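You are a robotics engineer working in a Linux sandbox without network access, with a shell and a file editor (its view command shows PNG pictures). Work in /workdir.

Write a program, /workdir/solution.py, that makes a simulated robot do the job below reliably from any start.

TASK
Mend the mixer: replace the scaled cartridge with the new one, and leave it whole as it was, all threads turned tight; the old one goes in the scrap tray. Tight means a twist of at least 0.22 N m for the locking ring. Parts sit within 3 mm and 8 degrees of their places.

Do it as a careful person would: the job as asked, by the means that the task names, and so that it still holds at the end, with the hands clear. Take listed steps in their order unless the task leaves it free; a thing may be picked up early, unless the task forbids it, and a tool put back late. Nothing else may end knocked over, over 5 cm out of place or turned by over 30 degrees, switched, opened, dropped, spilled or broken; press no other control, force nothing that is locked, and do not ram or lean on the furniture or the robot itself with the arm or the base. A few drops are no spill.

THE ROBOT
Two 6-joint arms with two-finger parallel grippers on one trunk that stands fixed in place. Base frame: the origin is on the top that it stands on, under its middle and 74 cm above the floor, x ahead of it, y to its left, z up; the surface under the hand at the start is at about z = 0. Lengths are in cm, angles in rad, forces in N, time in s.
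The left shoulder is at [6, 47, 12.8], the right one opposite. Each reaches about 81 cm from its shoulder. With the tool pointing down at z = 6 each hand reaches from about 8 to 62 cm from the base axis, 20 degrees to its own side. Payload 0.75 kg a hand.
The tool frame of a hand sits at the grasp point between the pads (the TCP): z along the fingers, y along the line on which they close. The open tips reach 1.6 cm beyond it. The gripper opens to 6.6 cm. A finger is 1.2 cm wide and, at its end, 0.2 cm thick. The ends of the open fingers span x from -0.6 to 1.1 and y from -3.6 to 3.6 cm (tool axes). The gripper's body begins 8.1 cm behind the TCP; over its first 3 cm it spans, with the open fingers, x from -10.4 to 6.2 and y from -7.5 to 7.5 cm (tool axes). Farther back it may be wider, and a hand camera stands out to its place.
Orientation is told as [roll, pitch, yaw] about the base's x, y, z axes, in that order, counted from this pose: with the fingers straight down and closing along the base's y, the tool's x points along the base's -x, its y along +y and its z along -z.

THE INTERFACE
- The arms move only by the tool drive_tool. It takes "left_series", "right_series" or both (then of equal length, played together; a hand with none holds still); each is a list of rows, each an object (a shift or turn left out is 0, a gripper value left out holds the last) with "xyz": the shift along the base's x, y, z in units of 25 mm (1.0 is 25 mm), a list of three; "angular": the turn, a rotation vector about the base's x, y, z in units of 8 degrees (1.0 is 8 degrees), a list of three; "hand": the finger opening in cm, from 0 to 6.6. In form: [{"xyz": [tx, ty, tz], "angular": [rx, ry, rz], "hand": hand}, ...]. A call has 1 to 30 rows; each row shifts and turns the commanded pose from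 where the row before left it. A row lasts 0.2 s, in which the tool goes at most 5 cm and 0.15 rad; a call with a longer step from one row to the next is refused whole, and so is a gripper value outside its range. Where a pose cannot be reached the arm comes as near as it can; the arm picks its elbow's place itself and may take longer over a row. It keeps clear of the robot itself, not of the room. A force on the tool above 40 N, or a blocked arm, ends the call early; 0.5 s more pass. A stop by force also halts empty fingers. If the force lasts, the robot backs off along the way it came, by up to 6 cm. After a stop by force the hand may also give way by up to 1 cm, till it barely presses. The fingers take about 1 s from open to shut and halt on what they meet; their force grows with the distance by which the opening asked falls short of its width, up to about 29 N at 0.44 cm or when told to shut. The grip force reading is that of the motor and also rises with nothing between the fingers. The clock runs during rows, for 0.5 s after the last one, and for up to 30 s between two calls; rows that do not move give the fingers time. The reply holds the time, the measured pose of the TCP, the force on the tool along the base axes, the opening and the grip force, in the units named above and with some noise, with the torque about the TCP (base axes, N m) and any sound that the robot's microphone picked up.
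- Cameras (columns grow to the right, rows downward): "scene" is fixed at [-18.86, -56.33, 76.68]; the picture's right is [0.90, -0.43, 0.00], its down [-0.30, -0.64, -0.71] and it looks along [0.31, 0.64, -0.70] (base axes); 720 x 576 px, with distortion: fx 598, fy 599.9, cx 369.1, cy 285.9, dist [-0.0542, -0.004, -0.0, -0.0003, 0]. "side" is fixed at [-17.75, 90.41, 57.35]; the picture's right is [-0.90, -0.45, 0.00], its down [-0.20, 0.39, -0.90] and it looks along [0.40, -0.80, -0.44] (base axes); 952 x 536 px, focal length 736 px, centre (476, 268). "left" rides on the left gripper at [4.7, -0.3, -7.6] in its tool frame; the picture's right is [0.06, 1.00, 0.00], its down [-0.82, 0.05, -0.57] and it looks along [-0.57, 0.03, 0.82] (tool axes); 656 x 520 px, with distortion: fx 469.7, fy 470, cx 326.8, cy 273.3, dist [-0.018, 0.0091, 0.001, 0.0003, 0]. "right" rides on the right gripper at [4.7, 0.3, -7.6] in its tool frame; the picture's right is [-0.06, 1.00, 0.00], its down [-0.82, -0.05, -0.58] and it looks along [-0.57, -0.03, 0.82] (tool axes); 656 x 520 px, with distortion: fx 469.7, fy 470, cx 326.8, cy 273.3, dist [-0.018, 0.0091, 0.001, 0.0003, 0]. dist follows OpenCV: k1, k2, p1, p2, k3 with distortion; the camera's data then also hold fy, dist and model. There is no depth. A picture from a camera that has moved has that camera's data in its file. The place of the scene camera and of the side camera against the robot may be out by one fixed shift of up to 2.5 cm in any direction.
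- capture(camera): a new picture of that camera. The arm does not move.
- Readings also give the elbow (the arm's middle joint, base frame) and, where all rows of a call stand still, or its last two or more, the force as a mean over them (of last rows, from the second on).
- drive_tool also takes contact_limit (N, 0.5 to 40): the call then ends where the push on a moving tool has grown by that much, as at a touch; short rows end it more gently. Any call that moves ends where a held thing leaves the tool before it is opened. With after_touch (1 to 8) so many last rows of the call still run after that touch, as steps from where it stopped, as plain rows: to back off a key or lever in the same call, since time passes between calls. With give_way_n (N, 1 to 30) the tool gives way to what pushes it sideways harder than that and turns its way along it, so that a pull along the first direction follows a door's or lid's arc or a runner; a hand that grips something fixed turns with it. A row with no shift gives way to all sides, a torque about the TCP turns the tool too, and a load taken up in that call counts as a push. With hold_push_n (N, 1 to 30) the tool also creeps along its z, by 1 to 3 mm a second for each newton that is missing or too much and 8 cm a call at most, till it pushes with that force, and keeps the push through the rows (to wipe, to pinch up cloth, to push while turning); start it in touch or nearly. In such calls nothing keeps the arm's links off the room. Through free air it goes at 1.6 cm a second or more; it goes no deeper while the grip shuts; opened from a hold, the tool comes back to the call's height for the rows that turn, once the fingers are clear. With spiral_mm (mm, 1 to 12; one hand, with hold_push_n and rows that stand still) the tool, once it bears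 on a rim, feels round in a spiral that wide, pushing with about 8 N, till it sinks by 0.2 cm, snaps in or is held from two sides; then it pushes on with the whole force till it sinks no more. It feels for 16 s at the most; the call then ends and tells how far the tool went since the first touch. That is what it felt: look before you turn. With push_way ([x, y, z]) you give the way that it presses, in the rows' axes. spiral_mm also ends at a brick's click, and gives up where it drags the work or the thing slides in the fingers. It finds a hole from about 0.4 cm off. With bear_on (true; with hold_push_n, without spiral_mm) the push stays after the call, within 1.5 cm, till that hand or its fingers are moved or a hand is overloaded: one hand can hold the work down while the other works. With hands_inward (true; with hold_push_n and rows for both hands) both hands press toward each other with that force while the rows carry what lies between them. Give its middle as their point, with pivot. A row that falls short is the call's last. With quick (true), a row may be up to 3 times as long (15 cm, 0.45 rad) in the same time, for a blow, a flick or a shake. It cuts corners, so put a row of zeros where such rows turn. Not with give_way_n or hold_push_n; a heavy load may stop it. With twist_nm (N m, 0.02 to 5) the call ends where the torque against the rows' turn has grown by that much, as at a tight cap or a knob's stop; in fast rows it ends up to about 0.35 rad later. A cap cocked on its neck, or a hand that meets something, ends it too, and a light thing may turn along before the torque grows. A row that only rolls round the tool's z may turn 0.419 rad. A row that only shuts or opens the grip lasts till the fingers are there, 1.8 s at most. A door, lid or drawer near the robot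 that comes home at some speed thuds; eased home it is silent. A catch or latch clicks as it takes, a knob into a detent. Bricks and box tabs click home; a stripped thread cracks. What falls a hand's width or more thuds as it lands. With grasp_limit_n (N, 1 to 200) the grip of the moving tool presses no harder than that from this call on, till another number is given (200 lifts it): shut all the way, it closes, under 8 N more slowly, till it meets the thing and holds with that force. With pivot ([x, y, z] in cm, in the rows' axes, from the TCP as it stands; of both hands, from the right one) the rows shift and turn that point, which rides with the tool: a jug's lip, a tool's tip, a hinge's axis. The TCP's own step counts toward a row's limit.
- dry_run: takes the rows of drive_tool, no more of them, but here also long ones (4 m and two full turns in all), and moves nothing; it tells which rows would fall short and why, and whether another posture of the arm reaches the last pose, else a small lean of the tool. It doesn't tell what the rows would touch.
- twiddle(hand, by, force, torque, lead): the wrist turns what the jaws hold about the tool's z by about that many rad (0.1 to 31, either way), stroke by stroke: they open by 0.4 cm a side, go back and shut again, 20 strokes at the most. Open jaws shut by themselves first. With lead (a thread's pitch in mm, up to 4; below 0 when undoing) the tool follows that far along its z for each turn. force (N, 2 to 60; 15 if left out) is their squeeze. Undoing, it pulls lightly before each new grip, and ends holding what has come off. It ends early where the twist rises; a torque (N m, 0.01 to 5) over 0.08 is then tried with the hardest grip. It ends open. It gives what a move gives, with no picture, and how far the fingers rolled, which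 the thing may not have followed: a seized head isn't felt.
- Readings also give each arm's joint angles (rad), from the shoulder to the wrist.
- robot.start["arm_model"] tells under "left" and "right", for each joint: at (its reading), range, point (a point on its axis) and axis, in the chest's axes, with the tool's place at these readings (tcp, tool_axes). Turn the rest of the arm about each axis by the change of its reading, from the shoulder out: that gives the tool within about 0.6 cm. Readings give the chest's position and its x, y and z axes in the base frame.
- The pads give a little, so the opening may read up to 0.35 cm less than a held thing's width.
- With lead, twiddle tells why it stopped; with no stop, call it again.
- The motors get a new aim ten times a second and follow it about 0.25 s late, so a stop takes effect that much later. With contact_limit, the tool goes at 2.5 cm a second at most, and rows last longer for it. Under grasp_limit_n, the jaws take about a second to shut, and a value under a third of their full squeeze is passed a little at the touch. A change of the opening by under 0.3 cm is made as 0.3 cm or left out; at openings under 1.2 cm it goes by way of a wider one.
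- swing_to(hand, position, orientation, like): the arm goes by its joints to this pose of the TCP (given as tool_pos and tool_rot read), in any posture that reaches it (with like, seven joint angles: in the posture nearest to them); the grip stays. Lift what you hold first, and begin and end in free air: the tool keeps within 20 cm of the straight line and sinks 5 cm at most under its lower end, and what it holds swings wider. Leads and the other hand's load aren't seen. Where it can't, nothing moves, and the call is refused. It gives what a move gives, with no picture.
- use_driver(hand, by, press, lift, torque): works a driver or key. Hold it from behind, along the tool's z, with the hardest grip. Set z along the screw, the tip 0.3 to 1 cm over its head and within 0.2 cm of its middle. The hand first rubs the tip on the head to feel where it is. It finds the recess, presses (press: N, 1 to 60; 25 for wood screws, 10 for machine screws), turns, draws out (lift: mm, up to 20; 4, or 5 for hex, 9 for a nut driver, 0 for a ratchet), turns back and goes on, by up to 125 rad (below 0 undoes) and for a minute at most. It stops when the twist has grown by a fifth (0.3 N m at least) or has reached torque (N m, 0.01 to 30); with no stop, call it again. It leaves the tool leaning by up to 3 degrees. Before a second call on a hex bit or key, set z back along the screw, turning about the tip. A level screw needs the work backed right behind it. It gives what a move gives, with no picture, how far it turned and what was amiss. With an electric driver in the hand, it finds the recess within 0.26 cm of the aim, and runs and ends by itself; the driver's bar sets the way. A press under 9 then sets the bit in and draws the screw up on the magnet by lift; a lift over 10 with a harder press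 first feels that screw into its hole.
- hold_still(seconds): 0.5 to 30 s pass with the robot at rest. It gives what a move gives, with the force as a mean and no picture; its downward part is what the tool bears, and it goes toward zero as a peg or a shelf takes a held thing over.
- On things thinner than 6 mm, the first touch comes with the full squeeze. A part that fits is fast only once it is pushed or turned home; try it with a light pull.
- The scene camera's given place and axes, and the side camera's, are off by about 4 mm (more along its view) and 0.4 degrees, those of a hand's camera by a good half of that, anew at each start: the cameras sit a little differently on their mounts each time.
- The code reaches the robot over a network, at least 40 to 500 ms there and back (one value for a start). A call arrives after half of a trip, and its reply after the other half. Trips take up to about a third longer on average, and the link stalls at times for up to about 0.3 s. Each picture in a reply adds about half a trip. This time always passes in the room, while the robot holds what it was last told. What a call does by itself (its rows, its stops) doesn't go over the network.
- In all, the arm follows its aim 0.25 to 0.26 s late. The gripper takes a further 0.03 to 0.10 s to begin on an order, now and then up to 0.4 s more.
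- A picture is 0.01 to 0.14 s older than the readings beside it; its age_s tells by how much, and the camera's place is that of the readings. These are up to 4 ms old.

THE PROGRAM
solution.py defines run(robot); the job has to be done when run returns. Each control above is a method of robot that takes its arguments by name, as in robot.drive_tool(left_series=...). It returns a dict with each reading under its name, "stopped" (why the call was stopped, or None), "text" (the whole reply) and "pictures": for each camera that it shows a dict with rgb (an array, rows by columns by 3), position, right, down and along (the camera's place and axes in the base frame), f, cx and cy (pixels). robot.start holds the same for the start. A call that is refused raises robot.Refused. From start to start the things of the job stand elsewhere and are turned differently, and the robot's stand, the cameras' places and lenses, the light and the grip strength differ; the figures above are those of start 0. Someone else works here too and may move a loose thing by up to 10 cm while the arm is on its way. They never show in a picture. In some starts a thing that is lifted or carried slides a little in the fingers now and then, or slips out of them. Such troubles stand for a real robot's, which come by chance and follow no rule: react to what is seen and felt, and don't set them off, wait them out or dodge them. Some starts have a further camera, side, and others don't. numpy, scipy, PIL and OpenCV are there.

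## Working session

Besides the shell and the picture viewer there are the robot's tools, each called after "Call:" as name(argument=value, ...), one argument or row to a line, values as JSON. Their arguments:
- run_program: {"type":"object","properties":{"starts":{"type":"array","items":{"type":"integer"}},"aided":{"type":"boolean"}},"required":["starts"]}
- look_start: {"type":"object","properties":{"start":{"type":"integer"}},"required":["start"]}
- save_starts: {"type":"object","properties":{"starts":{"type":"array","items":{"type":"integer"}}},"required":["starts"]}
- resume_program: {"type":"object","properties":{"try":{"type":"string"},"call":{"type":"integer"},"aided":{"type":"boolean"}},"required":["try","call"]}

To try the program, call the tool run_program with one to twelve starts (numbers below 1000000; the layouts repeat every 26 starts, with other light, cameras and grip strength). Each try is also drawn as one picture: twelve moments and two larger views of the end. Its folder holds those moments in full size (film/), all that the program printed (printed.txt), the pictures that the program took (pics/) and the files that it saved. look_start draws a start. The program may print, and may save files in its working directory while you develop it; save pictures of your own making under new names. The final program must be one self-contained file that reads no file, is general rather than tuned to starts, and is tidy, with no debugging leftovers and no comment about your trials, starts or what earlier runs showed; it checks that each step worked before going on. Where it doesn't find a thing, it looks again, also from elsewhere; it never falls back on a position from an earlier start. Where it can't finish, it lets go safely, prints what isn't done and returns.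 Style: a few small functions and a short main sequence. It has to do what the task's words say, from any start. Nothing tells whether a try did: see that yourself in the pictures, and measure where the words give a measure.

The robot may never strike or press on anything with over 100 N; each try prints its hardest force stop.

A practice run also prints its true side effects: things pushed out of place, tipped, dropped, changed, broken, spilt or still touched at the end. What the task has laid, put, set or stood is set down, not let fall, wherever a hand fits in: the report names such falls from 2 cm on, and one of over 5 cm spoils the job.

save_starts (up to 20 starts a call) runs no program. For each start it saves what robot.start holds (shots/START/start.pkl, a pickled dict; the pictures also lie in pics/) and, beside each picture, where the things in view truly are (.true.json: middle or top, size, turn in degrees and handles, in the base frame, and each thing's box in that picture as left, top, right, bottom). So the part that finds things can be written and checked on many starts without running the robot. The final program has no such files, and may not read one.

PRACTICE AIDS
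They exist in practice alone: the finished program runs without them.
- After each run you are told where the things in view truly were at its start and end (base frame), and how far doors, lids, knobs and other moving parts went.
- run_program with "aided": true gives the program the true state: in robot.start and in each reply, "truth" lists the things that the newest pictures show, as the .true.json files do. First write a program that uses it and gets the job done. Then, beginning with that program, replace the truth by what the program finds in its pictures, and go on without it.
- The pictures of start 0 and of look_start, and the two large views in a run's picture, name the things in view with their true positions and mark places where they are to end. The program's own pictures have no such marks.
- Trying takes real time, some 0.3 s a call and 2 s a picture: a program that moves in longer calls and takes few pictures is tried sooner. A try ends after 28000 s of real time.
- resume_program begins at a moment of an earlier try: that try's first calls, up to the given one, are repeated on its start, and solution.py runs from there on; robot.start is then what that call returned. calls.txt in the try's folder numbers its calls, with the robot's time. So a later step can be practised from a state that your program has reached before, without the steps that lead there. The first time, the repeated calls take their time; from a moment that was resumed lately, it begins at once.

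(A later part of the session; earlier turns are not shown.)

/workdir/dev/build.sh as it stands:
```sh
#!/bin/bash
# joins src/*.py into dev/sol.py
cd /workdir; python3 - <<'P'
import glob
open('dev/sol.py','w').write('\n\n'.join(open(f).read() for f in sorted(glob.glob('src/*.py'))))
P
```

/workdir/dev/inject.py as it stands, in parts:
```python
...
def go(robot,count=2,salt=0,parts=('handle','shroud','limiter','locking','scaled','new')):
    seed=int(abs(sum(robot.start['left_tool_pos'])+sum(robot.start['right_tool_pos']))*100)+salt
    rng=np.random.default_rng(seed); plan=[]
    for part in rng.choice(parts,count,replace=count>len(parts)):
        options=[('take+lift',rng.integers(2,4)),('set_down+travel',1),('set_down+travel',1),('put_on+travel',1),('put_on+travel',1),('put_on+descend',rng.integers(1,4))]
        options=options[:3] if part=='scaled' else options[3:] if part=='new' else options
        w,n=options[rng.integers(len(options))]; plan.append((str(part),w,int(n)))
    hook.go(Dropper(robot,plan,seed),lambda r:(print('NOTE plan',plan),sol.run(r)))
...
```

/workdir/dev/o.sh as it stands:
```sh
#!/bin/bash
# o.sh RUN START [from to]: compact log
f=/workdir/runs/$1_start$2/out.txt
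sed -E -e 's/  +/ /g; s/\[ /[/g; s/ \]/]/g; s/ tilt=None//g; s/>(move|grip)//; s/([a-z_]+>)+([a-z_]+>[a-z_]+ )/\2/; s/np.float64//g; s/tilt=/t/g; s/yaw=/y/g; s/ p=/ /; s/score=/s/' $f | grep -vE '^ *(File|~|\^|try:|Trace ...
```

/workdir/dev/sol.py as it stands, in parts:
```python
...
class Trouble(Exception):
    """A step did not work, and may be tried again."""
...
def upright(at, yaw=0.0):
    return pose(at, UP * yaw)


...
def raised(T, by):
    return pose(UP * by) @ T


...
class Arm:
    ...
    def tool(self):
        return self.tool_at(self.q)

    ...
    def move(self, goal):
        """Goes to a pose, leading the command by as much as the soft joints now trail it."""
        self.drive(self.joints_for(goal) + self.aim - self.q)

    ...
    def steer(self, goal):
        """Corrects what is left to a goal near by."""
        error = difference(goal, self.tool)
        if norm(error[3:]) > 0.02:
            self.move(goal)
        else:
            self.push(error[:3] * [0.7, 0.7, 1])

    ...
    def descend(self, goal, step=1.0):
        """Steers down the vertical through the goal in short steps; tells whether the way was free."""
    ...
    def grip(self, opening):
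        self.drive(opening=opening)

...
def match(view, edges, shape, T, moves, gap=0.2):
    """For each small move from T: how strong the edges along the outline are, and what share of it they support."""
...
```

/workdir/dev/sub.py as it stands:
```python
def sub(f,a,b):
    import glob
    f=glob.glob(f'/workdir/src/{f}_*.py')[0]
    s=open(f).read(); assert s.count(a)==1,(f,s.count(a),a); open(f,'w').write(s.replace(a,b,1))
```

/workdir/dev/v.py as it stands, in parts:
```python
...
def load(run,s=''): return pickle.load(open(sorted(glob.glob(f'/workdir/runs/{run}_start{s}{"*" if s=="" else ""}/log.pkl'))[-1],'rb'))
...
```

```bash
cd /workdir && W=200 dev/o.sh 042 115 370 450 | cut -c1-210 | head -120
```

```text
#370 VIEW 63 look_round>look_from 
 locate rtridge v58 [-6.58 -11.47 1.23] y-135.6 t[-41. -40.] up=-0.0 s0.74
 locate rtridge v59 [-6.58 -11.38 1.2] y-133.4 t[-39.5 -41.5] up=0.0 s0.84
 locate rtridge v60 [-6.62 -11.34 1.24] y-134.1 t[-39.9 -41.1] up=-0.0 s0.86
 locate rtridge v61 [-6.65 -11.36 1.16] y-133.4 t[-39.2 -41.8] up=0.0 s0.80
 locate rtridge v62 [-2.5 -5.33 0.] y-0.0 t[0. 0.] up=1.0 s0.00
 locate rtridge v63 [-2.5 -5.33 0.] y-0.0 t[0. 0.] up=1.0 s0.00
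#371 l 609 look_from>travel [-0.41 1.62 21.05] t[0.7 -0.9] y-74 F=[1.1 -5.9 3.8] Tz=0.13 w=6.6 
#372 VIEW 64 look_at>look_from 
 locate rtridge v64 [-0.31 0.61 12.97] y6.3 t[-5.8 16.6] up=1.0 s-0.32
#373 l 614 look_from>travel [-1.5 -0.05 21.33] t[0.2 -0.] y17 F=[1.3 -1.1 2.4] Tz=-0.12 w=6.6 
#374 VIEW 65 look_at>look_from 
 locate rtridge v65 [-0.55 -0.39 13.23] y-10.6 t[-17.1 -2.3] up=1.0 s-0.32
#375 l 622 look_from>travel [-8.19 -11.53 14.96] t[-0.1 -0.4] y-88 F=[0. -2.3 3.1] Tz=0.11 w=6.6 
#376 VIEW 66 look_at>look_from 
 locate rtridge v66 [-6.74 -11.43 1.24] y-134.0 t[-39.8 -41.3] up=-0.0 s0.81
#377 l 626 look_from>travel [-8.76 -11.18 14.47] t[-0. 0.5] y-89 F=[-0.4 -5.8 2.3] Tz=0.11 w=6.6 
#378 VIEW 67 look_at>look_from 
 locate rtridge v67 [-6.65 -11.37 1.16] y-134.1 t[-39.9 -41.1] up=-0.0 s0.77
 best_grasp [0. -0.44]
#379 l 634 reach_for>travel [-7.67 -12.51 6.42] t[-16.3 -18.3] y-134 F=[-0.7 -0.8 2.7] Tz=0.05 w=3.6 
#380 VIEW 68 take>reach_for 
 refine v68 [-6.82 -11.49 1.25] y-134.0 t[-39.8 -41.2] up=0.0 s0.69
#381 l 636 steer>push [-8.79 -12.71 5.23] t[-16.7 -17.5] y-134 F=[-0.4 7.9 1.] Tz=-0.14 w=3.6 
#382 l 636 steer>push [-8.78 -12.75 5.22] t[-16.6 -17.6] y-134 F=[-1.2 6.9 0.1] Tz=-0.18 w=3.6 {'odd': ["left hand out of reach, approached as far as the arm can: row 1 (row 1: the arm would meet the 
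#383 l 637 steer>push [-8.8 -12.79 5.24] t[-16.6 -17.6] y-134 F=[0.1 6.9 0.2] Tz=-0.15 w=3.6 {'odd': ["left hand out of reach, approached as far as the arm can: row 1 (row 1: the arm would meet the ro
#384 l 638 steer>push [-8.8 -12.8 5.25] t[-16.6 -17.6] y-134 F=[-0.5 6.8 -0.2] Tz=-0.15 w=3.6 {'odd': ["left hand out of reach, approached as far as the arm can: row 1 (row 1: the arm would meet the r
#385 l 639 steer>push [-8.81 -12.82 5.25] t[-16.6 -17.7] y-134 F=[-0.5 6.7 0.3] Tz=-0.13 w=3.6 {'odd': ["left hand out of reach, approached as far as the arm can: row 1 (row 1: the arm would meet the 
#386 VIEW 69 take>reach_for 
 refine v69 [-6.82 -11.47 1.27] y-134.0 t[-39.7 -41.3] up=0.0 s0.66
#387 l 640 steer>push [-8.82 -12.83 5.26] t[-16.6 -17.7] y-134 F=[-0.3 6. 0.7] Tz=-0.16 w=3.6 {'odd': ["left hand out of reach, approached as far as the arm can: row 1 (row 1: the arm would meet the r
#388 l 641 steer>push [-8.82 -12.84 5.26] t[-16.6 -17.7] y-134 F=[-0.4 5.9 0.7] Tz=-0.15 w=3.6 {'odd': ["left hand out of reach, approached as far as the arm can: row 1 (row 1: the arm would meet the 
#389 l 642 steer>push [-8.8 -12.86 5.28] t[-16.6 -17.7] y-134 F=[0.3 5.3 -0.2] Tz=-0.14 w=3.6 {'odd': ["left hand out of reach, approached as far as the arm can: row 1 (row 1: the arm would meet the r
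#390 l 643 steer>push [-8.8 -12.87 5.28] t[-16.6 -17.8] y-134 F=[-1.1 5.2 0.8] Tz=-0.11 w=3.6 {'odd': ["left hand out of reach, approached as far as the arm can: row 1 (row 1: the arm would meet the r
#391 l 644 steer>push [-8.8 -12.87 5.28] t[-16.6 -17.8] y-134 F=[-1.3 4.7 0.1] Tz=-0.13 w=3.6 {'odd': ["left hand out of reach, approached as far as the arm can: row 1 (row 1: the arm would meet the r
#392 l 644 steer>push [-8.8 -12.88 5.29] t[-16.6 -17.8] y-134 F=[-0.3 5. 1.1] Tz=-0.13 w=3.6 {'odd': ["left hand out of reach, approached as far as the arm can: row 1 (row 1: the arm would meet the ro
#393 l 645 steer>push [-8.81 -12.89 5.29] t[-16.6 -17.8] y-134 F=[-0.3 4.3 1.] Tz=-0.11 w=3.6 {'odd': ["left hand out of reach, approached as far as the arm can: row 1 (row 1: the arm would meet the r
#394 l 646 steer>push [-8.81 -12.9 5.29] t[-16.6 -17.8] y-134 F=[-0.1 3.8 1.5] Tz=-0.13 w=3.6 {'odd': ["left hand out of reach, approached as far as the arm can: row 1 (row 1: the arm would meet the r
#395 l 647 steer>push [-8.81 -12.91 5.29] t[-16.6 -17.8] y-134 F=[0.3 3.4 0.7] Tz=-0.09 w=3.6 {'odd': ["left hand out of reach, approached as far as the arm can: row 1 (row 1: the arm would meet the r
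#396 l 648 reach_for>close_on [-8.84 -12.94 5.28] t[-16.7 -17.7] y-134 F=[-0.2 5.1 -0.1] Tz=-0.01 w=0.0 
#397 l 650 reach_for>close_on [-8.8 -12.9 5.26] t[-16.5 -17.7] y-134 F=[-1.1 5.5 0.] Tz=-0.03 w=3.6 
#398 l 650 reach_for>close_on [-8.86 -12.66 5.38] t[-16.8 -16.7] y-134 F=[-0.3 0.6 -4.4] Tz=0.01 w=3.59 
#399 l 651 descend>steer [-8.88 -13.12 5.55] t[-16.8 -18.] y-134 F=[0.6 0.4 -2.6] Tz=0.01 w=3.6 
#400 l 652 reach_for>close_on [-8.86 -13.13 5.57] t[-16.8 -18.] y-134 F=[0.3 0.6 -1.8] Tz=-0.02 w=0.0 
#401 l 654 reach_for>close_on [-8.83 -13.15 5.59] t[-16.7 -18.] y-134 F=[0.2 1.3 -2.9] Tz=-0.03 w=3.6 
#402 l 655 reach_for>close_on [-8.91 -13.05 6.22] t[-17.1 -17.5] y-135 F=[-0.2 -0.1 -5.] Tz=-0.12 w=3.6 
#403 l 656 steer>push [-8.91 -13.16 6.36] t[-17. -17.9] y-134 F=[0.2 1.9 -2.8] Tz=-0.05 w=3.6 
#404 l 656 steer>push [-8.84 -13.73 6.44] t[-16.8 -19.4] y-134 F=[-0.2 -1.6 3.5] Tz=0.01 w=3.6 
#405 l 658 reach_for>close_on [-8.85 -13.7 6.33] t[-16.7 -19.4] y-134 F=[0.8 -2.7 3.3] Tz=-0.05 w=0.0 
#406 l 659 reach_for>close_on [-8.86 -13.67 6.29] t[-16.8 -19.2] y-134 F=[1. 0.4 1.1] Tz=0.01 w=3.6 
#407 l 660 reach_for>close_on [-8.84 -13.29 6.25] t[-16.8 -18.1] y-134 F=[0.6 2.5 -3.3] Tz=-0.02 w=3.6 
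#408 l 661 descend>steer [-8.86 -13.73 6.45] t[-16.8 -19.5] y-134 F=[-0.8 0.4 -1.4] Tz=0.01 w=3.6 
Once more, as the fingers missed the new cartridge.
#409 l 666 look_from>travel [-8.56 -11.62 15.36] t[0.5 0.1] y-89 F=[0.1 -9. 1.2] Tz=-0.06 w=6.6 
#410 VIEW 70 look_at>look_from 
 locate rtridge v70 [-6.64 -11.41 1.25] y-134.3 t[-40. -41.] up=0.0 s0.79
#411 l 675 look_from>travel [-8.5 -13.67 24.79] t[-1.9 1.3] y123 F=[0.1 -17.2 6.9] Tz=0.11 w=6.6 
#412 VIEW 71 look_round>look_from 
#413 l 678 look_from>travel [-8.12 -13.36 25.07] t[0.3 -0.9] y-179 F=[1.5 -14.5 6.1] Tz=-0.11 w=6.6 
#414 VIEW 72 look_round>look_from 
#415 l 682 look_from>travel [-8.6 -13.12 24.84] t[1. -0.6] y-119 F=[0.9 -15.2 5.9] Tz=-0.11 w=6.6 
#416 VIEW 73 look_round>look_from 
#417 l 685 look_from>travel [-8.35 -13.07 24.96] t[1. 0.7] y-59 F=[0.9 -16.5 6.4] Tz=-0.17 w=6.6 
#418 VIEW 74 look_round>look_from 
#419 l 689 look_from>travel [-8.54 -12.96 25.21] t[-0.3 1.] y1 F=[0.7 -14.6 5.3] Tz=-0.08 w=6.6 
#420 VIEW 75 look_round>look_from 
#421 l 692 look_from>travel [-8.35 -13.2 24.91] t[-1.3 0.2] y60 F=[1.6 -16.2 6.1] Tz=-0.08 w=6.6 
#422 VIEW 76 look_round>look_from 
 locate rtridge v71 [-6.66 -11.3 1.18] y-132.1 t[-38.3 -42.6] up=0.0 s0.75
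 locate rtridge v72 [-6.59 -11.33 1.2] y-132.9 t[-39. -41.9] up=-0.0 s0.77
 locate rtridge v73 [-6.65 -11.27 1.29] y-132.6 t[-39.1 -41.9] up=-0.0 s0.76
 locate rtridge v74 [-6.61 -11.34 1.19] y-133.2 t[-40.2 -40.8] up=0.0 s0.77
 locate rtridge v75 [-6.61 -11.33 1.12] y-132.8 t[-39.2 -41.8] up=-0.0 s0.78
 locate rtridge v76 [-6.71 -11.48 1.31] y-134.3 t[-40.1 -41.] up=-0.0 s0.84
#423 l 711 look_from>travel [-8.13 -9.88 15.06] t[1.3 -2.2] y-88 F=[0.1 -9.2 2.1] Tz=0.05 w=6.6 
#424 VIEW 77 look_at>look_from 
 locate rtridge v77 [-6.74 -11.46 1.25] y-133.8 t[-39.7 -41.3] up=0.0 s0.77
#425 l 720 look_from>travel [11.02 -13.64 18.49] t[-2.3 -0.3] y144 F=[3.3 -6.4 4.] Tz=0.09 w=6.6 
#426 VIEW 78 look_round>look_from 
#427 l 723 look_from>travel [11.77 -13.3 17.04] t[0.3 -0.1] y-157 F=[6.5 -14.7 3.4] Tz=-0.08 w=6.6 
#428 VIEW 79 look_round>look_from 
#429 l 726 look_from>travel [12.01 -12.82 17.96] t[1. 0.6] y-96 F=[-2.3 6. -4.] Tz=-0.1 w=6.6 
#430 VIEW 80 look_round>look_from 
#431 l 729 look_from>travel [11.48 -12.96 18.99] t[0.9 0.1] y-37 F=[-5.9 13.1 -3.9] Tz=-0.06 w=6.6 
#432 VIEW 81 look_round>look_from 
#433 l 732 look_from>travel [11.31 -13.23 18.07] t[-0.3 0.9] y23 F=[-6.7 15.4 -5.2] Tz=-0.09 w=6.6 
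#434 VIEW 82 look_round>look_from 
#435 l 735 look_from>travel [11.24 -13.46 17.21] t[-1.7 0.2] y83 F=[2.1 -4.9 1.6] Tz=-0.12 w=6.6 
#436 VIEW 83 look_round>look_from 
 locate rtridge v78 [-6.68 -11.42 1.2] y-133.6 t[-40.1 -40.8] up=0.0 s0.83
 locate rtridge v79 [-6.68 -11.37 1.11] y-134.7 t[-40.6 -40.4] up=0.0 s0.84
 locate rtridge v80 [-1.21 -7.38 1.29] y-110.5 t[-20.1 -53.7] up=-0.0 s-0.91
 locate rtridge v81 [4.32 -22.91 1.14] y-165.4 t[-54.7 -17.1] up=0.0 s-0.62
 locate rtridge v82 [14.96 -24.31 1.26] y-97.1 t[-7.1 -56.9] up=-0.0 s-0.97
 locate rtridge v83 [-6.82 -11.47 1.27] y-134.0 t[-39.7 -41.3] up=0.0 s0.00
#437 l 752 look_from>travel [-5.47 -11. 21.43] t[1.3 -1.9] y-84 F=[0.7 -12.2 3.8] Tz=0.1 w=6.6 
#438 l 753 look_from>travel [-7.98 -10.85 14.85] t[1.4 -2.2] y-88 F=[0.9 -8.6 1.3] Tz=-0.07 w=6.6 
#439 VIEW 84 look_at>look_from 
 locate rtridge v84 [-6.75 -11.45 1.23] y-133.8 t[-39.6 -41.4] up=-0.0 s0.76
#440 l 762 look_from>travel [1.14 4.05 24.95] t[-2.2 -0.2] y141 F=[2. -6.7 2.9] Tz=0.11 w=6.6 
#441 VIEW 85 look_round>look_from 
#442 l 766 look_from>travel [1.68 4.12 25.15] t[0.5 -1.] y-160 F=[2.5 -7.8 2.6] Tz=-0.13 w=6.6 
#443 VIEW 86 look_round>look_from 
#444 l 769 look_from>travel [1.87 4.41 25.05] t[1.1 -0.2] y-99 F=[2.1 -1.8 0.2] Tz=-0.11 w=6.6 
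#445 VIEW 87 look_round>look_from 
#446 l 772 look_from>travel [1.53 4.56 25.02] t[0.5 0.8] y-41 F=[-0.8 5.3 -4.8] Tz=-0.13 w=6.6 
#447 VIEW 88 look_round>look_from 
#448 l 775 look_from>travel [1.39 4.15 24.99] t[-0.3 1.2] y20 F=[-1.3 6.1 -3.1] Tz=-0.08 w=6.6 
#449 VIEW 89 look_round>look_from 
#450 l 778 look_from>travel [1.34 3.85 25.] t[-1.1 0.1] y78 F=[-0.6 0. -0.4] Tz=-0.11 w=6.6 
```

```bash
cd /workdir && ls runs | grep ^042; ls runs/042_start115 runs/042_start115/film; cat dev/o.sh; cat dev/hook.py | head -120; cat dev/inject.py
```

```text
042_start105
042_start107
042_start114
042_start115
042_start130
042_start132
042_start134
042_start136
042_start138
042_start140
042_start143
042_start146
runs/042_start115:
calls.txt
film
film.png
log.pkl
out.txt
pics
printed.txt
solution.py

runs/042_start115/film:
00_0s.png
01_136s.png
02_260s.png
03_641s.png
04_1122s.png
05_1539s.png
06_2341s.png
07_3050s.png
08_3784s.png
09_4655s.png
10_5437s.png
11_6499s.png
#!/bin/bash
# o.sh RUN START [from to]: compact log
f=/workdir/runs/$1_start$2/out.txt
sed -E -e 's/  +/ /g; s/\[ /[/g; s/ \]/]/g; s/ tilt=None//g; s/>(move|grip)//; s/([a-z_]+>)+([a-z_]+>[a-z_]+ )/\2/; s/np.float64//g; s/tilt=/t/g; s/yaw=/y/g; s/ p=/ /; s/score=/s/' $f | grep -vE '^ *(File|~|\^|try:|Traceback|self\.|raise)' | awk -v a=${3:-0} -v b=${4:-99999} '/^#/{n=substr($1,2)+0} n>=a&&n<=b' | cut -c1-${W:-330}
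"""dev logging around sol.py"""
import sys,pickle,time,traceback,inspect,numpy as np,cv2
import sol
from sol import *
np.set_printoptions(precision=2,suppress=True,linewidth=200)
VIEWS=[];CALLS=[];STATE={};FITS=[];LAST={}
KEY={'handle':'handle','shroud':'shroud','heat limiter':'limiter','locking ring':'locking','scaled cartridge':'scaled','new cartridge':'new'}
def where():
    f=sys._getframe(2); names=[]
    while f:
        if f.f_code.co_filename.endswith(('sol.py','solution.py')) and f.f_code.co_name not in('run','drive','read','look','<genexpr>','<module>','<listcomp>','<lambda>','insist'): names.append(f.f_code.co_name)
        f=f.f_back
    return '>'.join(names[::-1])
def true_pose(o):
    n=o['name']; M=STATE['M']
    return pose(np.array(o['centre'])-M,UP*np.radians(o['yaw']+90))@pose([3 if 'handle' in n else .15 if 'cartridge' in n else 0,0,-o['size'][2]/2])
def short(o):
    T=true_pose(o); return f"{o['name'].split()[-1] if 'cartr' not in o['name'] else o['name'][:3]} {T[:3,3]} yaw={wrapped(yaw_of(T))*57.3:.0f} tilt={o.get('tilt')}"
def note(truth):
    if not truth: return
    STATE['truth']=truth
    if 'M' not in STATE:
        o=[o for o in truth if 'shroud' in o['name']]
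        if not o: return
        STATE['M']=np.array(o[0]['centre'])*[1,1,0]
    out=[]
    for o in truth:
        if any(k in o['name'] for k in list(KEY.values())+['tray']):
            s=short(o)
            if LAST.get(o['name'])!=s: out.append(s)
            LAST[o['name']]=s
    return ' | '.join(out)
def install(robot,verbose=True):
    sys.stdout=open('out.txt','w',buffering=1); STATE['t0']=time.time()
    print(note(robot.start.get('truth')))
    read,look=Arm.read,Arm.look
    def read2(self,r):
        load=self.load
        try: read(self,r)
        finally:
          if hasattr(self,'aim'):
            STATE['n']=STATE.get('n',0)+1; STATE[self.side]=self
            T=self.tool; w=where(); tr=note(r.get('truth'))
            CALLS.append(dict(n=STATE['n'],side=self.side,t=r['t'],q=self.q,aim=self.aim,F=self.force,T=np.array(r[self.side+'_torque']),w=self.opening,where=w,stopped=r['stopped'],tool=T,truth=r.get('truth'),load=load and load.name,held=self.held))
            extra={k:str(v)[:300] for k,v in r.items() if k in('stopped','heard') and v}; odd=[l for l in r['text'].split('\n') if any(x in l for x in('short','reach','clear','could'))]; extra.update({'odd':odd} if odd else {})
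            foot=f" foot={(T@self.held)[:3,3]}" if load else ''
            if verbose: print(f"#{STATE['n']} {self.side[0]} {r['t']:.0f} {w} p={T[:3,3]} tilt={np.degrees(T[:2,2]).round(1)} yaw={np.degrees(yaw_of(T)):.0f} F={self.force} Tz={self.twist} w={self.opening}{foot}",extra or '',('T: '+tr) if tr else '')
    def look2(self):
        cap=self.robot.capture; got={}
        class P:
            def capture(_,**k): got.update(cap(**k)); return got
        robot=self.robot; self.robot=P()
        try: v=look(self)
        finally: self.robot=robot
        STATE['n']=STATE.get('n',0)+1
        v.tag=where(); v.truth=got.get('truth'); v.opening=self.opening; v.n=STATE['n']; v.i=len(VIEWS); VIEWS.append(v); tr=note(v.truth)
        if verbose: print(f"#{STATE['n']} VIEW {len(VIEWS)-1} {v.tag}",('T: '+tr) if tr else '')
        return v
    Arm.read,Arm.look=read2,look2
    Arm.__getstate__=lambda s:{k:v for k,v in s.__dict__.items() if k not in('robot','reply','load')}
    def wrap(name):
        f=getattr(sol,name)
        def g(*a,**k):
            STATE['depth']=STATE.get('depth',0)+1
            try: r=f(*a,**k)
            finally: STATE['depth']-=1
            if not STATE['depth']:
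                if name in('refine','locate'):
                    a=a[1:] if name=="locate" else a; shape=a[1].shape if name=="locate" else a[1]; T=r[0]
                    FITS.append(dict(view=a[0].i,shape=shape,T=T,score=r[1],kind=name,prior=a[2] if name=='refine' else a[1].pose,part=a[1].name if name=='locate' else None))
                    print(f'   {name} {a[1].name[-7:] if name=="locate" else ""} v{a[0].i} {T[:3,3]} yaw={np.degrees(yaw_of(T)):.1f} tilt={np.degrees(T[:2,2]).round(1)} up={T[2,2]:.1f} score={r[1]:.2f}')
                elif name=='lug_pose': print('   lug',None if r is None else np.degrees(yaw_of(r)))
                elif name=='calibrate': print('   calibrate',r,np.degrees(a[0].error[:6]),a[0].error[6:])
                else: print('  ',name,r)
            return r
        setattr(sol,name,g)
    for n in('refine','locate','lug_pose','calibrate','best_grasp'): wrap(n)
    init=Bench.__init__
    def init2(self,*a): init(self,*a); STATE['bench']=self
    Bench.__init__=init2
def dump(**k):
    for v in VIEWS: v.rgb=None if 0 else v.rgb
    pickle.dump(dict(views=VIEWS,calls=CALLS,fits=FITS,L=STATE.get('left'),R=STATE.get('right'),bench=STATE.get('bench'),M=STATE.get('M'),parts=[(p.pose,None) for p in PARTS],**k),open('log.pkl','wb'))
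    print('END real',round(time.time()-STATE['t0']),'calls',STATE.get('n'))
def go(robot,f):
    install(robot)
    try: f(robot)
    except BaseException: traceback.print_exc(file=sys.stdout)
    finally: dump(start=robot.start.get('truth'))
"""practice only: lets parts fall at chosen moments"""
import sys, numpy as np, hook, sol
class Dropper:
    def __init__(s,robot,plan,seed):
        s.r=robot; s.plan=list(plan); s.rng=np.random.default_rng(seed); s.count={}; s.start=robot.start; s.Refused=robot.Refused
    def __getattr__(s,k): return getattr(s.r,k)
    def drive_tool(s,**k):
        side='left' if 'left_series' in k else 'right'; key=side+'_series'; arm=hook.STATE.get(side); rows=k[key]
        names=[]; f=sys._getframe(1)
        while f: names.append(f.f_code.co_name); f=f.f_back
        if arm and arm.load:
            for p in s.plan:
                part,where,n=p
                if part in arm.load.name and all(w in names for w in where.split('+')):
                    s.count[p]=s.count.get(p,0)+1
                    if s.count[p]>=n:
                        s.plan.remove(p); i=s.rng.integers(len(rows)); rows=[dict(r) for r in rows[:i+3]]; rows[i]['hand']=arm.load.width+0.8
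                        print('DROP',p,'row',i,'of',len(k[key]))
                        s.r.drive_tool(**{key:rows}); r=s.r.drive_tool(**{key:[{'hand':0}]})
                        try: r=s.r.swing_to(hand=side,position=r[side+'_tool_pos'],orientation=r[side+'_tool_rot'])
                        except s.Refused: pass
                        r['stopped']='stopped in row 1 (practice drop): the held thing left the tool'; return r
        return s.r.drive_tool(**k)
def go(robot,count=2,salt=0,parts=('handle','shroud','limiter','locking','scaled','new')):
    seed=int(abs(sum(robot.start['left_tool_pos'])+sum(robot.start['right_tool_pos']))*100)+salt
    rng=np.random.default_rng(seed); plan=[]
    for part in rng.choice(parts,count,replace=count>len(parts)):
        options=[('take+lift',rng.integers(2,4)),('set_down+travel',1),('set_down+travel',1),('put_on+travel',1),('put_on+travel',1),('put_on+descend',rng.integers(1,4))]
        options=options[:3] if part=='scaled' else options[3:] if part=='new' else options
        w,n=options[rng.integers(len(options))]; plan.append((str(part),w,int(n)))
    hook.go(Dropper(robot,plan,seed),lambda r:(print('NOTE plan',plan),sol.run(r)))
def cycle(robot,names,rounds,salt=0):
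    """takes the named parts off and puts them on again, dropping the last one in every round"""
    seed=int(abs(sum(robot.start['left_tool_pos'])+sum(robot.start['right_tool_pos']))*100)+salt
    rng=np.random.default_rng(seed); d=Dropper(robot,[],seed)
    def f(r):
        b=sol.Bench(r); sol.survey(b); ps=[getattr(sol,n) for n in names]
        for p in ps[:-1]: sol.insist(sol.remove,b,p)
        p=ps[-1]
        try:
            for i in range(rounds):
                sol.set_aside(b)
                d.count={}; d.plan=[(hook.KEY[p.name],*[('set_down+travel',1),('set_down+travel',1),('put_on+travel',1),('take+lift',3)][rng.integers(4)])]
                sol.insist(sol.remove,b,p); sol.insist(sol.refit,b,p); print('NOTE round',i,'done')
        except sol.Failure as e: print('Stopped',e)
        sol.withdraw(b)
    hook.go(d,f)
```

```bash
cd /workdir && grep -o "out of reach[^]]*" runs/042_start115/out.txt | sed -E 's/row [0-9]+/row N/g; s/[0-9.]+/#/g' | cut -c1-260 | sort | uniq -c | sort -rn | head; grep best_grasp runs/042_start115/out.txt | tr -s ' ' | tr '\n' ';'; echo; grep -l "would meet" runs/04[12]_*/out.txt runs/03[12]_*/out.txt | while read f; do echo $f $(grep -c "would meet" $f); done; grep -rn "dry_run" dev/*.py | head
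```

```text
    252 out of reach, approached as far as the arm can: row N (row N: the arm would meet the robot's body; short by # cm and # rad)"
 best_grasp [0. 0.]; best_grasp [0. 0.]; best_grasp [0. 0.]; best_grasp [0. 0.]; best_grasp [0. 0.]; best_grasp [0. 0.]; best_grasp [-2.09 0. ]; best_grasp [ 0. -0.44]; best_grasp [ 0. -0.44]; best_grasp [ 0. -0.44]; best_grasp [ 0. -0.44]; best_grasp [ 0. -0.44]; best_grasp [ 0. -0.44]; best_grasp [ 0. -0.44]; best_grasp [ 0. -0.44]; best_grasp [ 0. -0.44]; best_grasp [ 0. -0.44]; best_grasp [ 0. -0.44]; best_grasp [ 0. -0.44]; best_grasp [ 0. -0.44]; best_grasp [ 0. -0.44]; best_grasp [ 0. -0.44]; best_grasp [ 0. -0.44]; best_grasp [ 0. -0.44]; best_grasp [ 0. -0.44]; best_grasp [ 0. -0.44];
runs/042_start107/out.txt 11
runs/042_start115/out.txt 252
```

```bash
cd /workdir && W=230 dev/o.sh 042 107 395 480 | grep -v "locate" | head -110
```

```text
#395 l 806 look_from>travel [-12.97 3.76 24.88] t[0.5 0.3] y54 F=[1.4 2.2 -1.6] Tz=-0.08 w=6.54 
#396 VIEW 99 look_round>look_from 
#397 l 841 look_from>travel [0.81 15.54 15.62] t[-0.6 -1.] y-61 F=[-0.5 -1.5 2.8] Tz=0.06 w=6.54 
#398 VIEW 100 look_at>look_from 
#399 l 848 look_from>travel [0.04 13.2 15.01] t[0.7 -0.4] y30 F=[0.7 -1.2 2.6] Tz=-0.03 w=6.54 
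#400 VIEW 101 look_at>look_from 
#401 l 856 park>travel [0.46 17.64 29.29] t[-1.5 2.] y-90 F=[-1.6 -0.5 -2.8] Tz=0.12 w=6.54 
#402 r 861 look_from>travel [-12.69 -31.17 25.14] t[-0. 0.3] y-54 F=[1.5 -5.9 -1.8] Tz=0.07 w=6.6 
#403 VIEW 102 look_round>look_from 
#404 r 864 look_from>travel [-13.13 -31.15 25.01] t[0. -0.2] y5 F=[0.6 -3.7 -4.4] Tz=-0.11 w=6.6 
#405 VIEW 103 look_round>look_from 
#406 r 867 look_from>travel [-13.12 -31.05 25.05] t[-0.2 0.1] y66 F=[-0.8 -4.7 -2.] Tz=-0.08 w=6.6 
#407 VIEW 104 look_round>look_from 
#408 r 870 look_from>travel [-12.92 -31. 24.98] t[0.1 -0.3] y125 F=[-0.5 -5.5 -4.2] Tz=-0.09 w=6.6 
#409 VIEW 105 look_round>look_from 
#410 r 873 look_from>travel [-12.94 -30.85 25.04] t[0. -0.] y-176 F=[1. -4.8 -4.3] Tz=-0.08 w=6.6 
#411 VIEW 106 look_round>look_from 
#412 r 876 look_from>travel [-13.21 -30.83 25.04] t[-0. 0.2] y-116 F=[0.4 -1.4 -1.6] Tz=-0.09 w=6.6 
#413 VIEW 107 look_round>look_from 
#414 r 900 look_from>travel [-8.65 -13.63 15.33] t[-0.2 0.4] y135 F=[0.8 1.2 2.9] Tz=0.06 w=6.6 
#415 VIEW 108 look_at>look_from 
#416 r 909 look_from>travel [2.19 -25.43 23.69] t[-0.5 -0.7] y-20 F=[1.6 8.1 3.] Tz=0.05 w=6.6 
#417 r 912 look_from>travel [6.95 -30.72 24.66] t[-0.3 -0.6] y-91 F=[2. 3.7 0.5] Tz=0.08 w=6.6 
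#418 VIEW 109 look_round>look_from 
#419 r 915 look_from>travel [6.87 -31.19 25.12] t[-0.2 0.2] y-32 F=[-1. 3. -0.7] Tz=-0.07 w=6.6 
#420 VIEW 110 look_round>look_from 
#421 r 918 look_from>travel [6.93 -31.2 25.14] t[-0. 0.2] y28 F=[0.9 4.2 0.7] Tz=-0.14 w=6.6 
#422 VIEW 111 look_round>look_from 
#423 r 921 look_from>travel [7.03 -31.26 25.08] t[-0.2 -0.] y88 F=[-4.2 -4.2 -4.6] Tz=-0.09 w=6.6 
#424 VIEW 112 look_round>look_from 
#425 r 924 look_from>travel [7.24 -31. 24.88] t[-0. -0.2] y147 F=[-0.9 -2.9 -2.8] Tz=-0.08 w=6.6 
#426 VIEW 113 look_round>look_from 
#427 r 927 look_from>travel [7.01 -30.87 24.95] t[-0. -0.2] y-153 F=[-1.1 -2.9 -2.5] Tz=-0.08 w=6.6 
#428 VIEW 114 look_round>look_from 
#429 r 954 look_from>travel [25.34 -31.94 21.46] t[0.1 0.6] y37 F=[2.6 1.2 2.4] Tz=0.11 w=6.6 
#430 r 955 look_from>travel [25.38 -31.94 15.74] t[0.3 0.8] y37 F=[0.4 0.3 2.8] Tz=0.04 w=6.6 
#431 VIEW 115 look_at>look_from 
#432 r 961 look_from>travel [28.41 -33. 14.46] t[-0.6 -0.7] y127 F=[-8.5 -3.9 -1.8] Tz=-0.04 w=6.6 
#433 VIEW 116 look_at>look_from 
#434 r 967 look_from>travel [1.26 -11.24 21.08] t[-0.5 0.1] y76 F=[0.8 6.2 2.7] Tz=0.12 w=6.6 
#435 VIEW 117 look_at>look_from 
#436 r 974 look_from>travel [3.57 -9.95 21.05] t[0.5 -0.1] y167 F=[0.4 4.8 3.1] Tz=-0.09 w=6.6 
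#437 VIEW 118 look_at>look_from 
#438 r 979 look_from>travel [-7.89 -14.47 15.64] t[-0.3 0.6] y134 F=[0.5 -0.2 2.7] Tz=0.08 w=6.6 
#439 VIEW 119 look_at>look_from 
#440 r 986 look_from>travel [1.22 -39.58 25.07] t[-0.2 0.] y59 F=[2.8 4.5 2.5] Tz=0.08 w=6.6 
#441 VIEW 120 look_at>look_from 
#442 r 990 look_from>travel [-9.35 -19.17 15.39] t[0.1 -0.] y88 F=[0.2 0.2 3.2] Tz=0.07 w=6.6 
#443 VIEW 121 look_at>look_from 
 best_grasp [0. -0.79]
#444 r 999 reach_for>travel [-5.55 -14.92 11.52] t[-22.2 31.] y128 F=[2.3 7.3 -1.6] Tz=0.1 w=3.6 
#445 r 1001 reach_for>travel [-8.53 -14.32 4.55] t[-20.5 34.4] y121 F=[0. 1.4 3.2] Tz=0.03 w=3.6 
#446 VIEW 122 take>reach_for 
 refine v122 [-8.1 -15.33 1.29] y120.3 t[-28.9 49.4] up=-0.0 s0.83
#447 r 1002 steer>push [-8.57 -14.29 4.21] t[-20.5 34.3] y121 F=[0.1 -1.4 3.] Tz=0.07 w=3.6 {'odd': ["right hand out of reach, approached as far as the arm can: row 1 (row 1: the arm would meet the robot's body; short by 1.2 cm an
#448 r 1002 steer>push [-8.6 -14.3 4.2] t[-20.5 34.2] y121 F=[0.5 -0.7 2.6] Tz=0.06 w=3.6 {'odd': ["right hand out of reach, approached as far as the arm can: row 1 (row 1: the arm would meet the robot's body; short by 1.3 cm and 
#449 r 1003 steer>push [-8.6 -14.3 4.19] t[-20.5 34.2] y121 F=[0.9 -0.7 2.5] Tz=0.02 w=3.6 {'odd': ["right hand out of reach, approached as far as the arm can: row 1 (row 1: the arm would meet the robot's body; short by 1.6 cm and
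#450 VIEW 123 take>reach_for 
 refine v123 [-8.12 -15.26 1.28] y120.4 t[-29. 49.4] up=-0.0 s0.85
#451 r 1004 steer>push [-8.61 -14.3 4.18] t[-20.5 34.2] y121 F=[0.8 -1.8 2.5] Tz=0.05 w=3.6 {'odd': ["right hand out of reach, approached as far as the arm can: row 1 (row 1: the arm would meet the robot's body; short by 2.1 cm an
#452 r 1005 steer>push [-8.61 -14.31 4.17] t[-20.5 34.2] y121 F=[0.5 -0.7 2.4] Tz=0.05 w=3.6 {'odd': ["right hand out of reach, approached as far as the arm can: row 1 (row 1: the arm would meet the robot's body; short by 2.3 cm a
#453 r 1006 steer>push [-8.62 -14.31 4.17] t[-20.5 34.2] y121 F=[-0.4 -1.3 2.6] Tz=0.04 w=3.6 {'odd': ["right hand out of reach, approached as far as the arm can: row 1 (row 1: the arm would meet the robot's body; short by 2.6 cm 
#454 r 1007 steer>push [-8.62 -14.31 4.16] t[-20.5 34.2] y121 F=[0.4 -2.1 2.4] Tz=0.03 w=3.6 {'odd': ["right hand out of reach, approached as far as the arm can: row 1 (row 1: the arm would meet the robot's body; short by 2.9 cm a
#455 r 1008 steer>push [-8.65 -14.3 4.15] t[-20.5 34.2] y121 F=[-0.1 -1.9 1.4] Tz=0.05 w=3.6 {'odd': ["right hand out of reach, approached as far as the arm can: row 1 (row 1: the arm would meet the robot's body; short by 3.0 cm a
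#456 r 1008 steer>push [-8.65 -14.31 4.15] t[-20.5 34.2] y121 F=[-0.1 -2.6 2.] Tz=0.05 w=3.6 {'odd': ["right hand out of reach, approached as far as the arm can: row 1 (row 1: the arm would meet the robot's body; short by 3.0 cm a
#457 r 1009 steer>push [-8.66 -14.31 4.14] t[-20.5 34.2] y121 F=[-0.3 -1.7 2.1] Tz=0.06 w=3.6 {'odd': ["right hand out of reach, approached as far as the arm can: row 1 (row 1: the arm would meet the robot's body; short by 2.9 cm 
#458 r 1010 steer>push [-8.66 -14.31 4.13] t[-20.5 34.2] y121 F=[0.2 -0.5 2.] Tz=0.03 w=3.6 {'odd': ["right hand out of reach, approached as far as the arm can: row 1 (row 1: the arm would meet the robot's body; short by 3.0 cm an
#459 r 1011 reach_for>close_on [-8.66 -14.26 4.21] t[-20.6 34.4] y121 F=[0.4 0.2 3.1] Tz=-0.04 w=0.0 
#460 r 1012 reach_for>close_on [-8.72 -14.39 4.1] t[-20.6 34.1] y121 F=[-0.9 -3.6 0.9] Tz=-0.07 w=3.6 T: sca [-9.93 -12.73 -2.1] y-61 t90
#461 r 1013 reach_for>close_on [-8.7 -14.56 4.51] t[-20.6 33.6] y120 F=[0.1 2.2 -3.3] Tz=-0.06 w=3.6 
#462 r 1014 descend>steer [-8.78 -14.07 4.99] t[-20.9 35.] y121 F=[-0.4 -0.9 2.1] Tz=0.04 w=3.6 
#463 r 1015 steer>push [-8.79 -13.88 4.47] t[-20.9 35.4] y121 F=[-0.6 1. 3.8] Tz=0.09 w=3.6 
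#464 r 1016 reach_for>close_on [-8.71 -13.91 4.35] t[-20.7 35.3] y121 F=[-1.1 1.4 2.5] Tz=0.05 w=0.0 
#465 r 1017 reach_for>close_on [-8.72 -13.93 4.32] t[-20.7 35.4] y121 F=[-0.3 0.5 1.] Tz=0.06 w=3.6 
#466 r 1018 reach_for>close_on [-8.8 -14.4 4.45] t[-20.8 34.3] y121 F=[-0.4 -0.5 -4.5] Tz=-0.04 w=3.6 
#467 r 1019 descend>steer [-8.77 -13.73 5.04] t[-20.8 36.] y121 F=[-1. -3.4 2.2] Tz=0.06 w=3.6 
#468 r 1020 reach_for>close_on [-8.65 -13.65 5.] t[-20.5 36.1] y121 F=[-1.4 -4. 1.2] Tz=0.09 w=0.0 
#469 r 1022 reach_for>close_on [-8.71 -13.65 5.05] t[-20.7 36.] y121 F=[0.3 -1.1 0.5] Tz=-0.11 w=3.6 
#470 r 1023 reach_for>close_on [-8.67 -13.91 5.34] t[-20.8 35.2] y121 F=[-0.7 0.3 -4.7] Tz=0.11 w=3.6 
#471 r 1024 descend>steer [-8.54 -13.31 5.84] t[-20.3 37.] y121 F=[0.8 2.6 1.4] Tz=0.03 w=3.6 
#472 r 1024 descend>steer [-8.54 -13.45 5.2] t[-20.4 36.6] y121 F=[-0.8 1.4 3.6] Tz=0.0 w=3.6 
Once more, as the fingers missed the scaled cartridge.
#473 r 1032 look_from>travel [-4.52 -23.55 23.61] t[-0.4 -1.] y149 F=[1.7 8.3 1.6] Tz=0.12 w=6.6 
#474 r 1036 look_from>travel [1.38 -39.61 25.22] t[0.5 -0.3] y59 F=[1.3 4.7 2.3] Tz=0.04 w=6.6 
#475 VIEW 124 look_at>look_from 
#476 r 1040 look_from>travel [-8.91 -19.26 15.33] t[-0. 0.3] y88 F=[0.5 0.8 2.] Tz=-0.03 w=6.6 
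#477 VIEW 125 look_at>look_from 
#478 r 1049 look_from>travel [-9.7 -12.83 24.48] t[0.2 -2.4] y-60 F=[0.2 -11.5 -5.] Tz=-0.02 w=6.6 
#479 VIEW 126 look_round>look_from 
#480 r 1052 look_from>travel [-9.43 -12.93 24.21] t[0.3 -0.1] y-1 F=[0. 8.3 1.8] Tz=-0.04 w=6.6 
```

```bash
cd /workdir && grep -n "slid down\|stopped'" runs/042_start146/out.txt | cut -c1-260 | grep -v "twist\|torque" | head; grep -n "Once more" runs/042_start146/out.txt runs/042_start134/out.txt; W=230 dev/o.sh 042 134 705 730
```

```text
178:#138 l 234 remove>take>lift>move p=[-0.06  0.03 17.35] tilt=[-0.5  0.6] yaw=0 F=[0.6 0.8 6.7] Tz=-0.02 w=0.69 foot=[-0.03  0.02 13.99] {'stopped': 'stopped in row 1 (practice drop): the held thing left the tool'} T: limiter [ 0.    0.1  13.95] yaw=-1 tilt=
179:Once more, as the heat limiter has slid down in the fingers.
180:#139 l 236 set_aside>set_down>travel p=[-0.25 -0.05 18.18] tilt=[0.6 1.4] yaw=3 F=[ 0.8 -4.2  3.3] Tz=-0.13 w=0.69 foot=[-0.15 -0.01 14.82] {'stopped': 'stopped in row 5 (left hand): the force on the tool passed its limit at 47 N (the readings are from aft
182:#140 l 239 set_aside>set_down>travel p=[-2.56  2.57 21.19] tilt=[ 0.5 -0.2] yaw=4 F=[-0.3  0.   0.6] Tz=-0.05 w=0.0 foot=[-2.47  2.52 17.84] {'stopped': 'stopped in row 4 (left hand): the held thing left the tool; the commanded pose is now the measured one
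457:#379 l 651 refit>put_on>travel p=[ 2.72 -3.92 21.79] tilt=[-0.7 -2.2] yaw=-67 F=[ 0.1 -0.5  2.9] Tz=-0.02 w=0.0 foot=[ 2.36 -4.42 16.28] {'stopped': 'stopped in row 1 (practice drop): the held thing left the tool'} T: new [ -2.61 -12.78  -2.1 ] yaw=51 tilt
runs/042_start146/out.txt:179:Once more, as the heat limiter has slid down in the fingers.
runs/042_start146/out.txt:181:Once more, as the left arm was held up on its way.
runs/042_start146/out.txt:183:Once more, as the heat limiter has slipped out of the fingers.
runs/042_start146/out.txt:458:Once more, as the new cartridge has slipped out of the fingers.
runs/042_start134/out.txt:142:Once more, as the shroud has slipped out of the fingers.
runs/042_start134/out.txt:731:Once more, as the handle has slipped out of the fingers.
#705 l 1395 look_from>travel [22.52 23.2 14.54] t[-0.4 0.9] y74 F=[-6. 2.6 -2.3] Tz=-0.05 w=6.55 
#706 VIEW 129 look_at>look_from 
 locate handle v129 [21.96 21.5 -0.01] y-104.8 t[0.1 -0.] up=1.0 s0.53
#707 l 1403 look_from>travel [5.41 27.7 15.66] t[0.6 0.] y74 F=[5.6 0.3 2.] Tz=-0.08 w=6.55 
#708 VIEW 130 look_at>look_from 
 locate handle v130 [5.47 30.19 2.2] y-49.6 t[0.1 0.1] up=-1.0 s0.98
 best_grasp [0. -0.44]
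#709 l 1413 reach_for>travel [6.72 28.56 5.85] t[-16.1 17.7] y131 F=[1.7 0.7 3.] Tz=-0.06 w=5.87 
#710 VIEW 131 take>reach_for 
 refine v131 [5.21 30.59 2.01] y-49.3 t[0.3 -0.1] up=-1.0 s0.81
#711 l 1414 steer>push [6.07 29.39 4.98] t[-16.4 18.2] y130 F=[4.9 -3.2 -0.7] Tz=0.14 w=5.87 
#712 l 1415 steer>push [5.84 29.89 4.65] t[-16.5 18.2] y130 F=[4.3 -4.1 -2.1] Tz=0.15 w=5.87 
#713 l 1416 steer>push [5.99 29.82 4.31] t[-15.9 17.9] y130 F=[0.2 -0.7 2.6] Tz=0.01 w=5.87 
#714 l 1417 steer>push [5.96 29.81 3.46] t[-15.8 17.9] y130 F=[0.9 -1. 3.5] Tz=-0.03 w=5.87 
#715 l 1418 steer>push [5.96 29.84 2.88] t[-15.8 17.9] y130 F=[1. -1. 3.5] Tz=-0.02 w=5.87 
#716 VIEW 132 take>reach_for 
 refine v132 [5.24 30.51 2.16] y-49.3 t[0.4 -0.3] up=-1.0 s0.78
#717 l 1419 steer>push [5.68 30.13 2.29] t[-15.8 17.9] y130 F=[0.1 -1.6 3.2] Tz=0.0 w=5.87 
#718 l 1420 steer>push [5.58 30.24 2.02] t[-15.7 17.9] y130 F=[-0.4 -4.2 18.5] Tz=-0.05 w=5.8 
#719 l 1421 steer>push [5.6 30.24 1.99] t[-15.7 17.9] y131 F=[-5.6 -3.6 31.4] Tz=-0.08 w=5.76 
#720 l 1422 steer>push [5.58 30.2 2.01] t[-15.6 17.9] y131 F=[-0.9 -2.4 4.6] Tz=-0.06 w=5.83 {'stopped': 'stopped in row 1 (left hand): the force on the tool passed its limit at 41 N (the readings are from after the stop); the com
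#721 l 1423 steer>push [5.57 30.2 2.01] t[-15.6 17.9] y131 F=[-0.4 -1.6 11.1] Tz=0.07 w=5.83 
#722 l 1424 steer>push [5.59 30.21 1.98] t[-15.5 17.9] y131 F=[-1.4 -1.1 23.3] Tz=-0.05 w=5.8 
#723 l 1424 relieve>push [5.58 30.19 2.] t[-15.6 17.8] y131 F=[1.2 -1.8 5.8] Tz=0.01 w=5.83 
#724 l 1425 relieve>push [5.57 30.2 2.02] t[-15.6 17.9] y131 F=[2.8 -3.7 0.6] Tz=0.05 w=5.83 
#725 l 1427 reach_for>close_on [5.56 30.22 2.02] t[-15.6 17.9] y131 F=[3.8 -0.7 0.] Tz=-0.04 w=3.92 T: handle [9.17 25.74 0.05] y-49 t180
#726 l 1428 refit>take [6.11 29.33 5.21] t[-16.2 18.4] y131 F=[0.4 1.7 -6.4] Tz=-0.02 w=3.92 foot=[5.79 29.62 5.36] T: handle [9.71 24.87 3.15] y-48 t179
#727 l 1435 set_down>travel [13.88 6.76 7.72] t[-0.1 23.2] y90 F=[0.3 -0.2 1.4] Tz=-0.04 w=3.92 foot=[13.83 7.19 7.86] T: handle [13.75 0.8 5.65] y-89 t179
#728 l 1436 steer>push [13.67 6.96 6.57] t[-0. 23.2] y90 F=[0.7 -1.4 2.2] Tz=-0.02 w=3.92 foot=[13.62 7.4 6.71] T: handle [13.55 1. 4.55] y-89 t179
#729 l 1437 steer>push [13.57 7.06 5.53] t[-0.1 23.2] y90 F=[1.6 -1.2 2.4] Tz=-0.06 w=3.92 foot=[13.53 7.5 5.67] T: handle [13.45 1.1 3.45] y-89 t179
#730 l 1438 steer>push [13.54 7.14 4.24] t[0.1 23.2] y90 F=[1.6 -1.3 1.6] Tz=-0.02 w=3.92 foot=[13.49 7.57 4.38] T: handle [13.45 1.1 2.25] y-89 t179
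```

```bash
cd /workdir && cat > /tmp/ed.py <<'EOF'
import sys; sys.path.insert(0,'/workdir/dev')
from sub import sub
sub('c', '''        if self.load and self.opening < 0.3:
            part, self.load = self.load, None
            part.pose, part.fallen = upright(self.tool[:3, 3] * [1, 1, 0]), True
''', '''        if self.load and self.opening < self.load.width - 1.2:
            part, self.load = self.load, None
            part.pose, part.fallen = upright(self.tool[:3, 3] * [1, 1, 0]), True
            self.grip(part.width + 2)  # the fingers may have shut on the mixer instead
''')
sub('c', '''            if np.hypot(x, y) > 0.12 or not -0.15 < z < 0.3:
                self.steer(raised(goal, -z * (0 < z < 0.3)))
''', '''            if self.force[2] < 11 and (np.hypot(x, y) > 0.12 or not -0.15 < z < 0.3):
                self.steer(raised(goal, -z * (0 < z < 0.3)))
''')
sub('f', '''        if not arm.descend(goal, 0.7) and (arm.tool - goal)[2, 3] > 0.9:
            arm.move(raised(arm.tool, 4))
            raise Trouble(f"the hand met something on its way to the {part.name}")
''', '''        arm.descend(goal, 0.7)
        if (arm.tool - goal)[2, 3] > 0.9:
            arm.move(raised(arm.tool, 4))
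            raise Trouble(f"the hand does not get down to the {part.name}")
''')
EOF
python3 /tmp/ed.py; cat dev/sub.py
python3 - <<'EOF'
import sys,glob,pickle,numpy as np
sys.path.insert(0,'/workdir/dev')
import re
# how often does settle begin with force>11, and how far do the openings fall while held (nominal + drop runs)
n=0;hi=[]
for f in sorted(glob.glob('/workdir/runs/03[12]_*/out.txt')+glob.glob('/workdir/runs/04[12]_*/out.txt')):
    prev=None
    for l in open(f):
        m=re.match(r'#(\d+) [lr] \d+ (\S+) .*F=\[\s*(\S+)\s+(\S+)\s+(\S+?)\s*\]',l)
        if not m: continue
        if 'settle' in m[2]:
            n+=1
            if prev and prev>11: hi.append((f.split('/')[-2],m[1],m[2][-50:],prev))
        prev=float(m[5])
print(n,len(hi))
for h in hi[:40]: print(h)
EOF
```

```text
def sub(f,a,b):
    import glob
    f=glob.glob(f'/workdir/src/{f}_*.py')[0]
    s=open(f).read(); assert s.count(a)==1,(f,s.count(a),a); open(f,'w').write(s.replace(a,b,1))
1307 3
('042_start134', '719', 'refit>take>reach_for>settle>steer>push', 18.5)
('042_start134', '720', 'refit>take>reach_for>settle>steer>push', 31.4)
('042_start134', '722', 'refit>take>reach_for>settle>steer>push', 11.1)
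```

```bash
cd /workdir && dev/build.sh && awk 'length>120' dev/sol.py | head -3; cat > solution.py <<'EOF'
import sys; sys.path.insert(0,'/workdir/dev')
import inject
def run(robot): inject.go(robot,2,11)
EOF
cp dev/sol.py solution_v7.py
```

```text
(no output)
```

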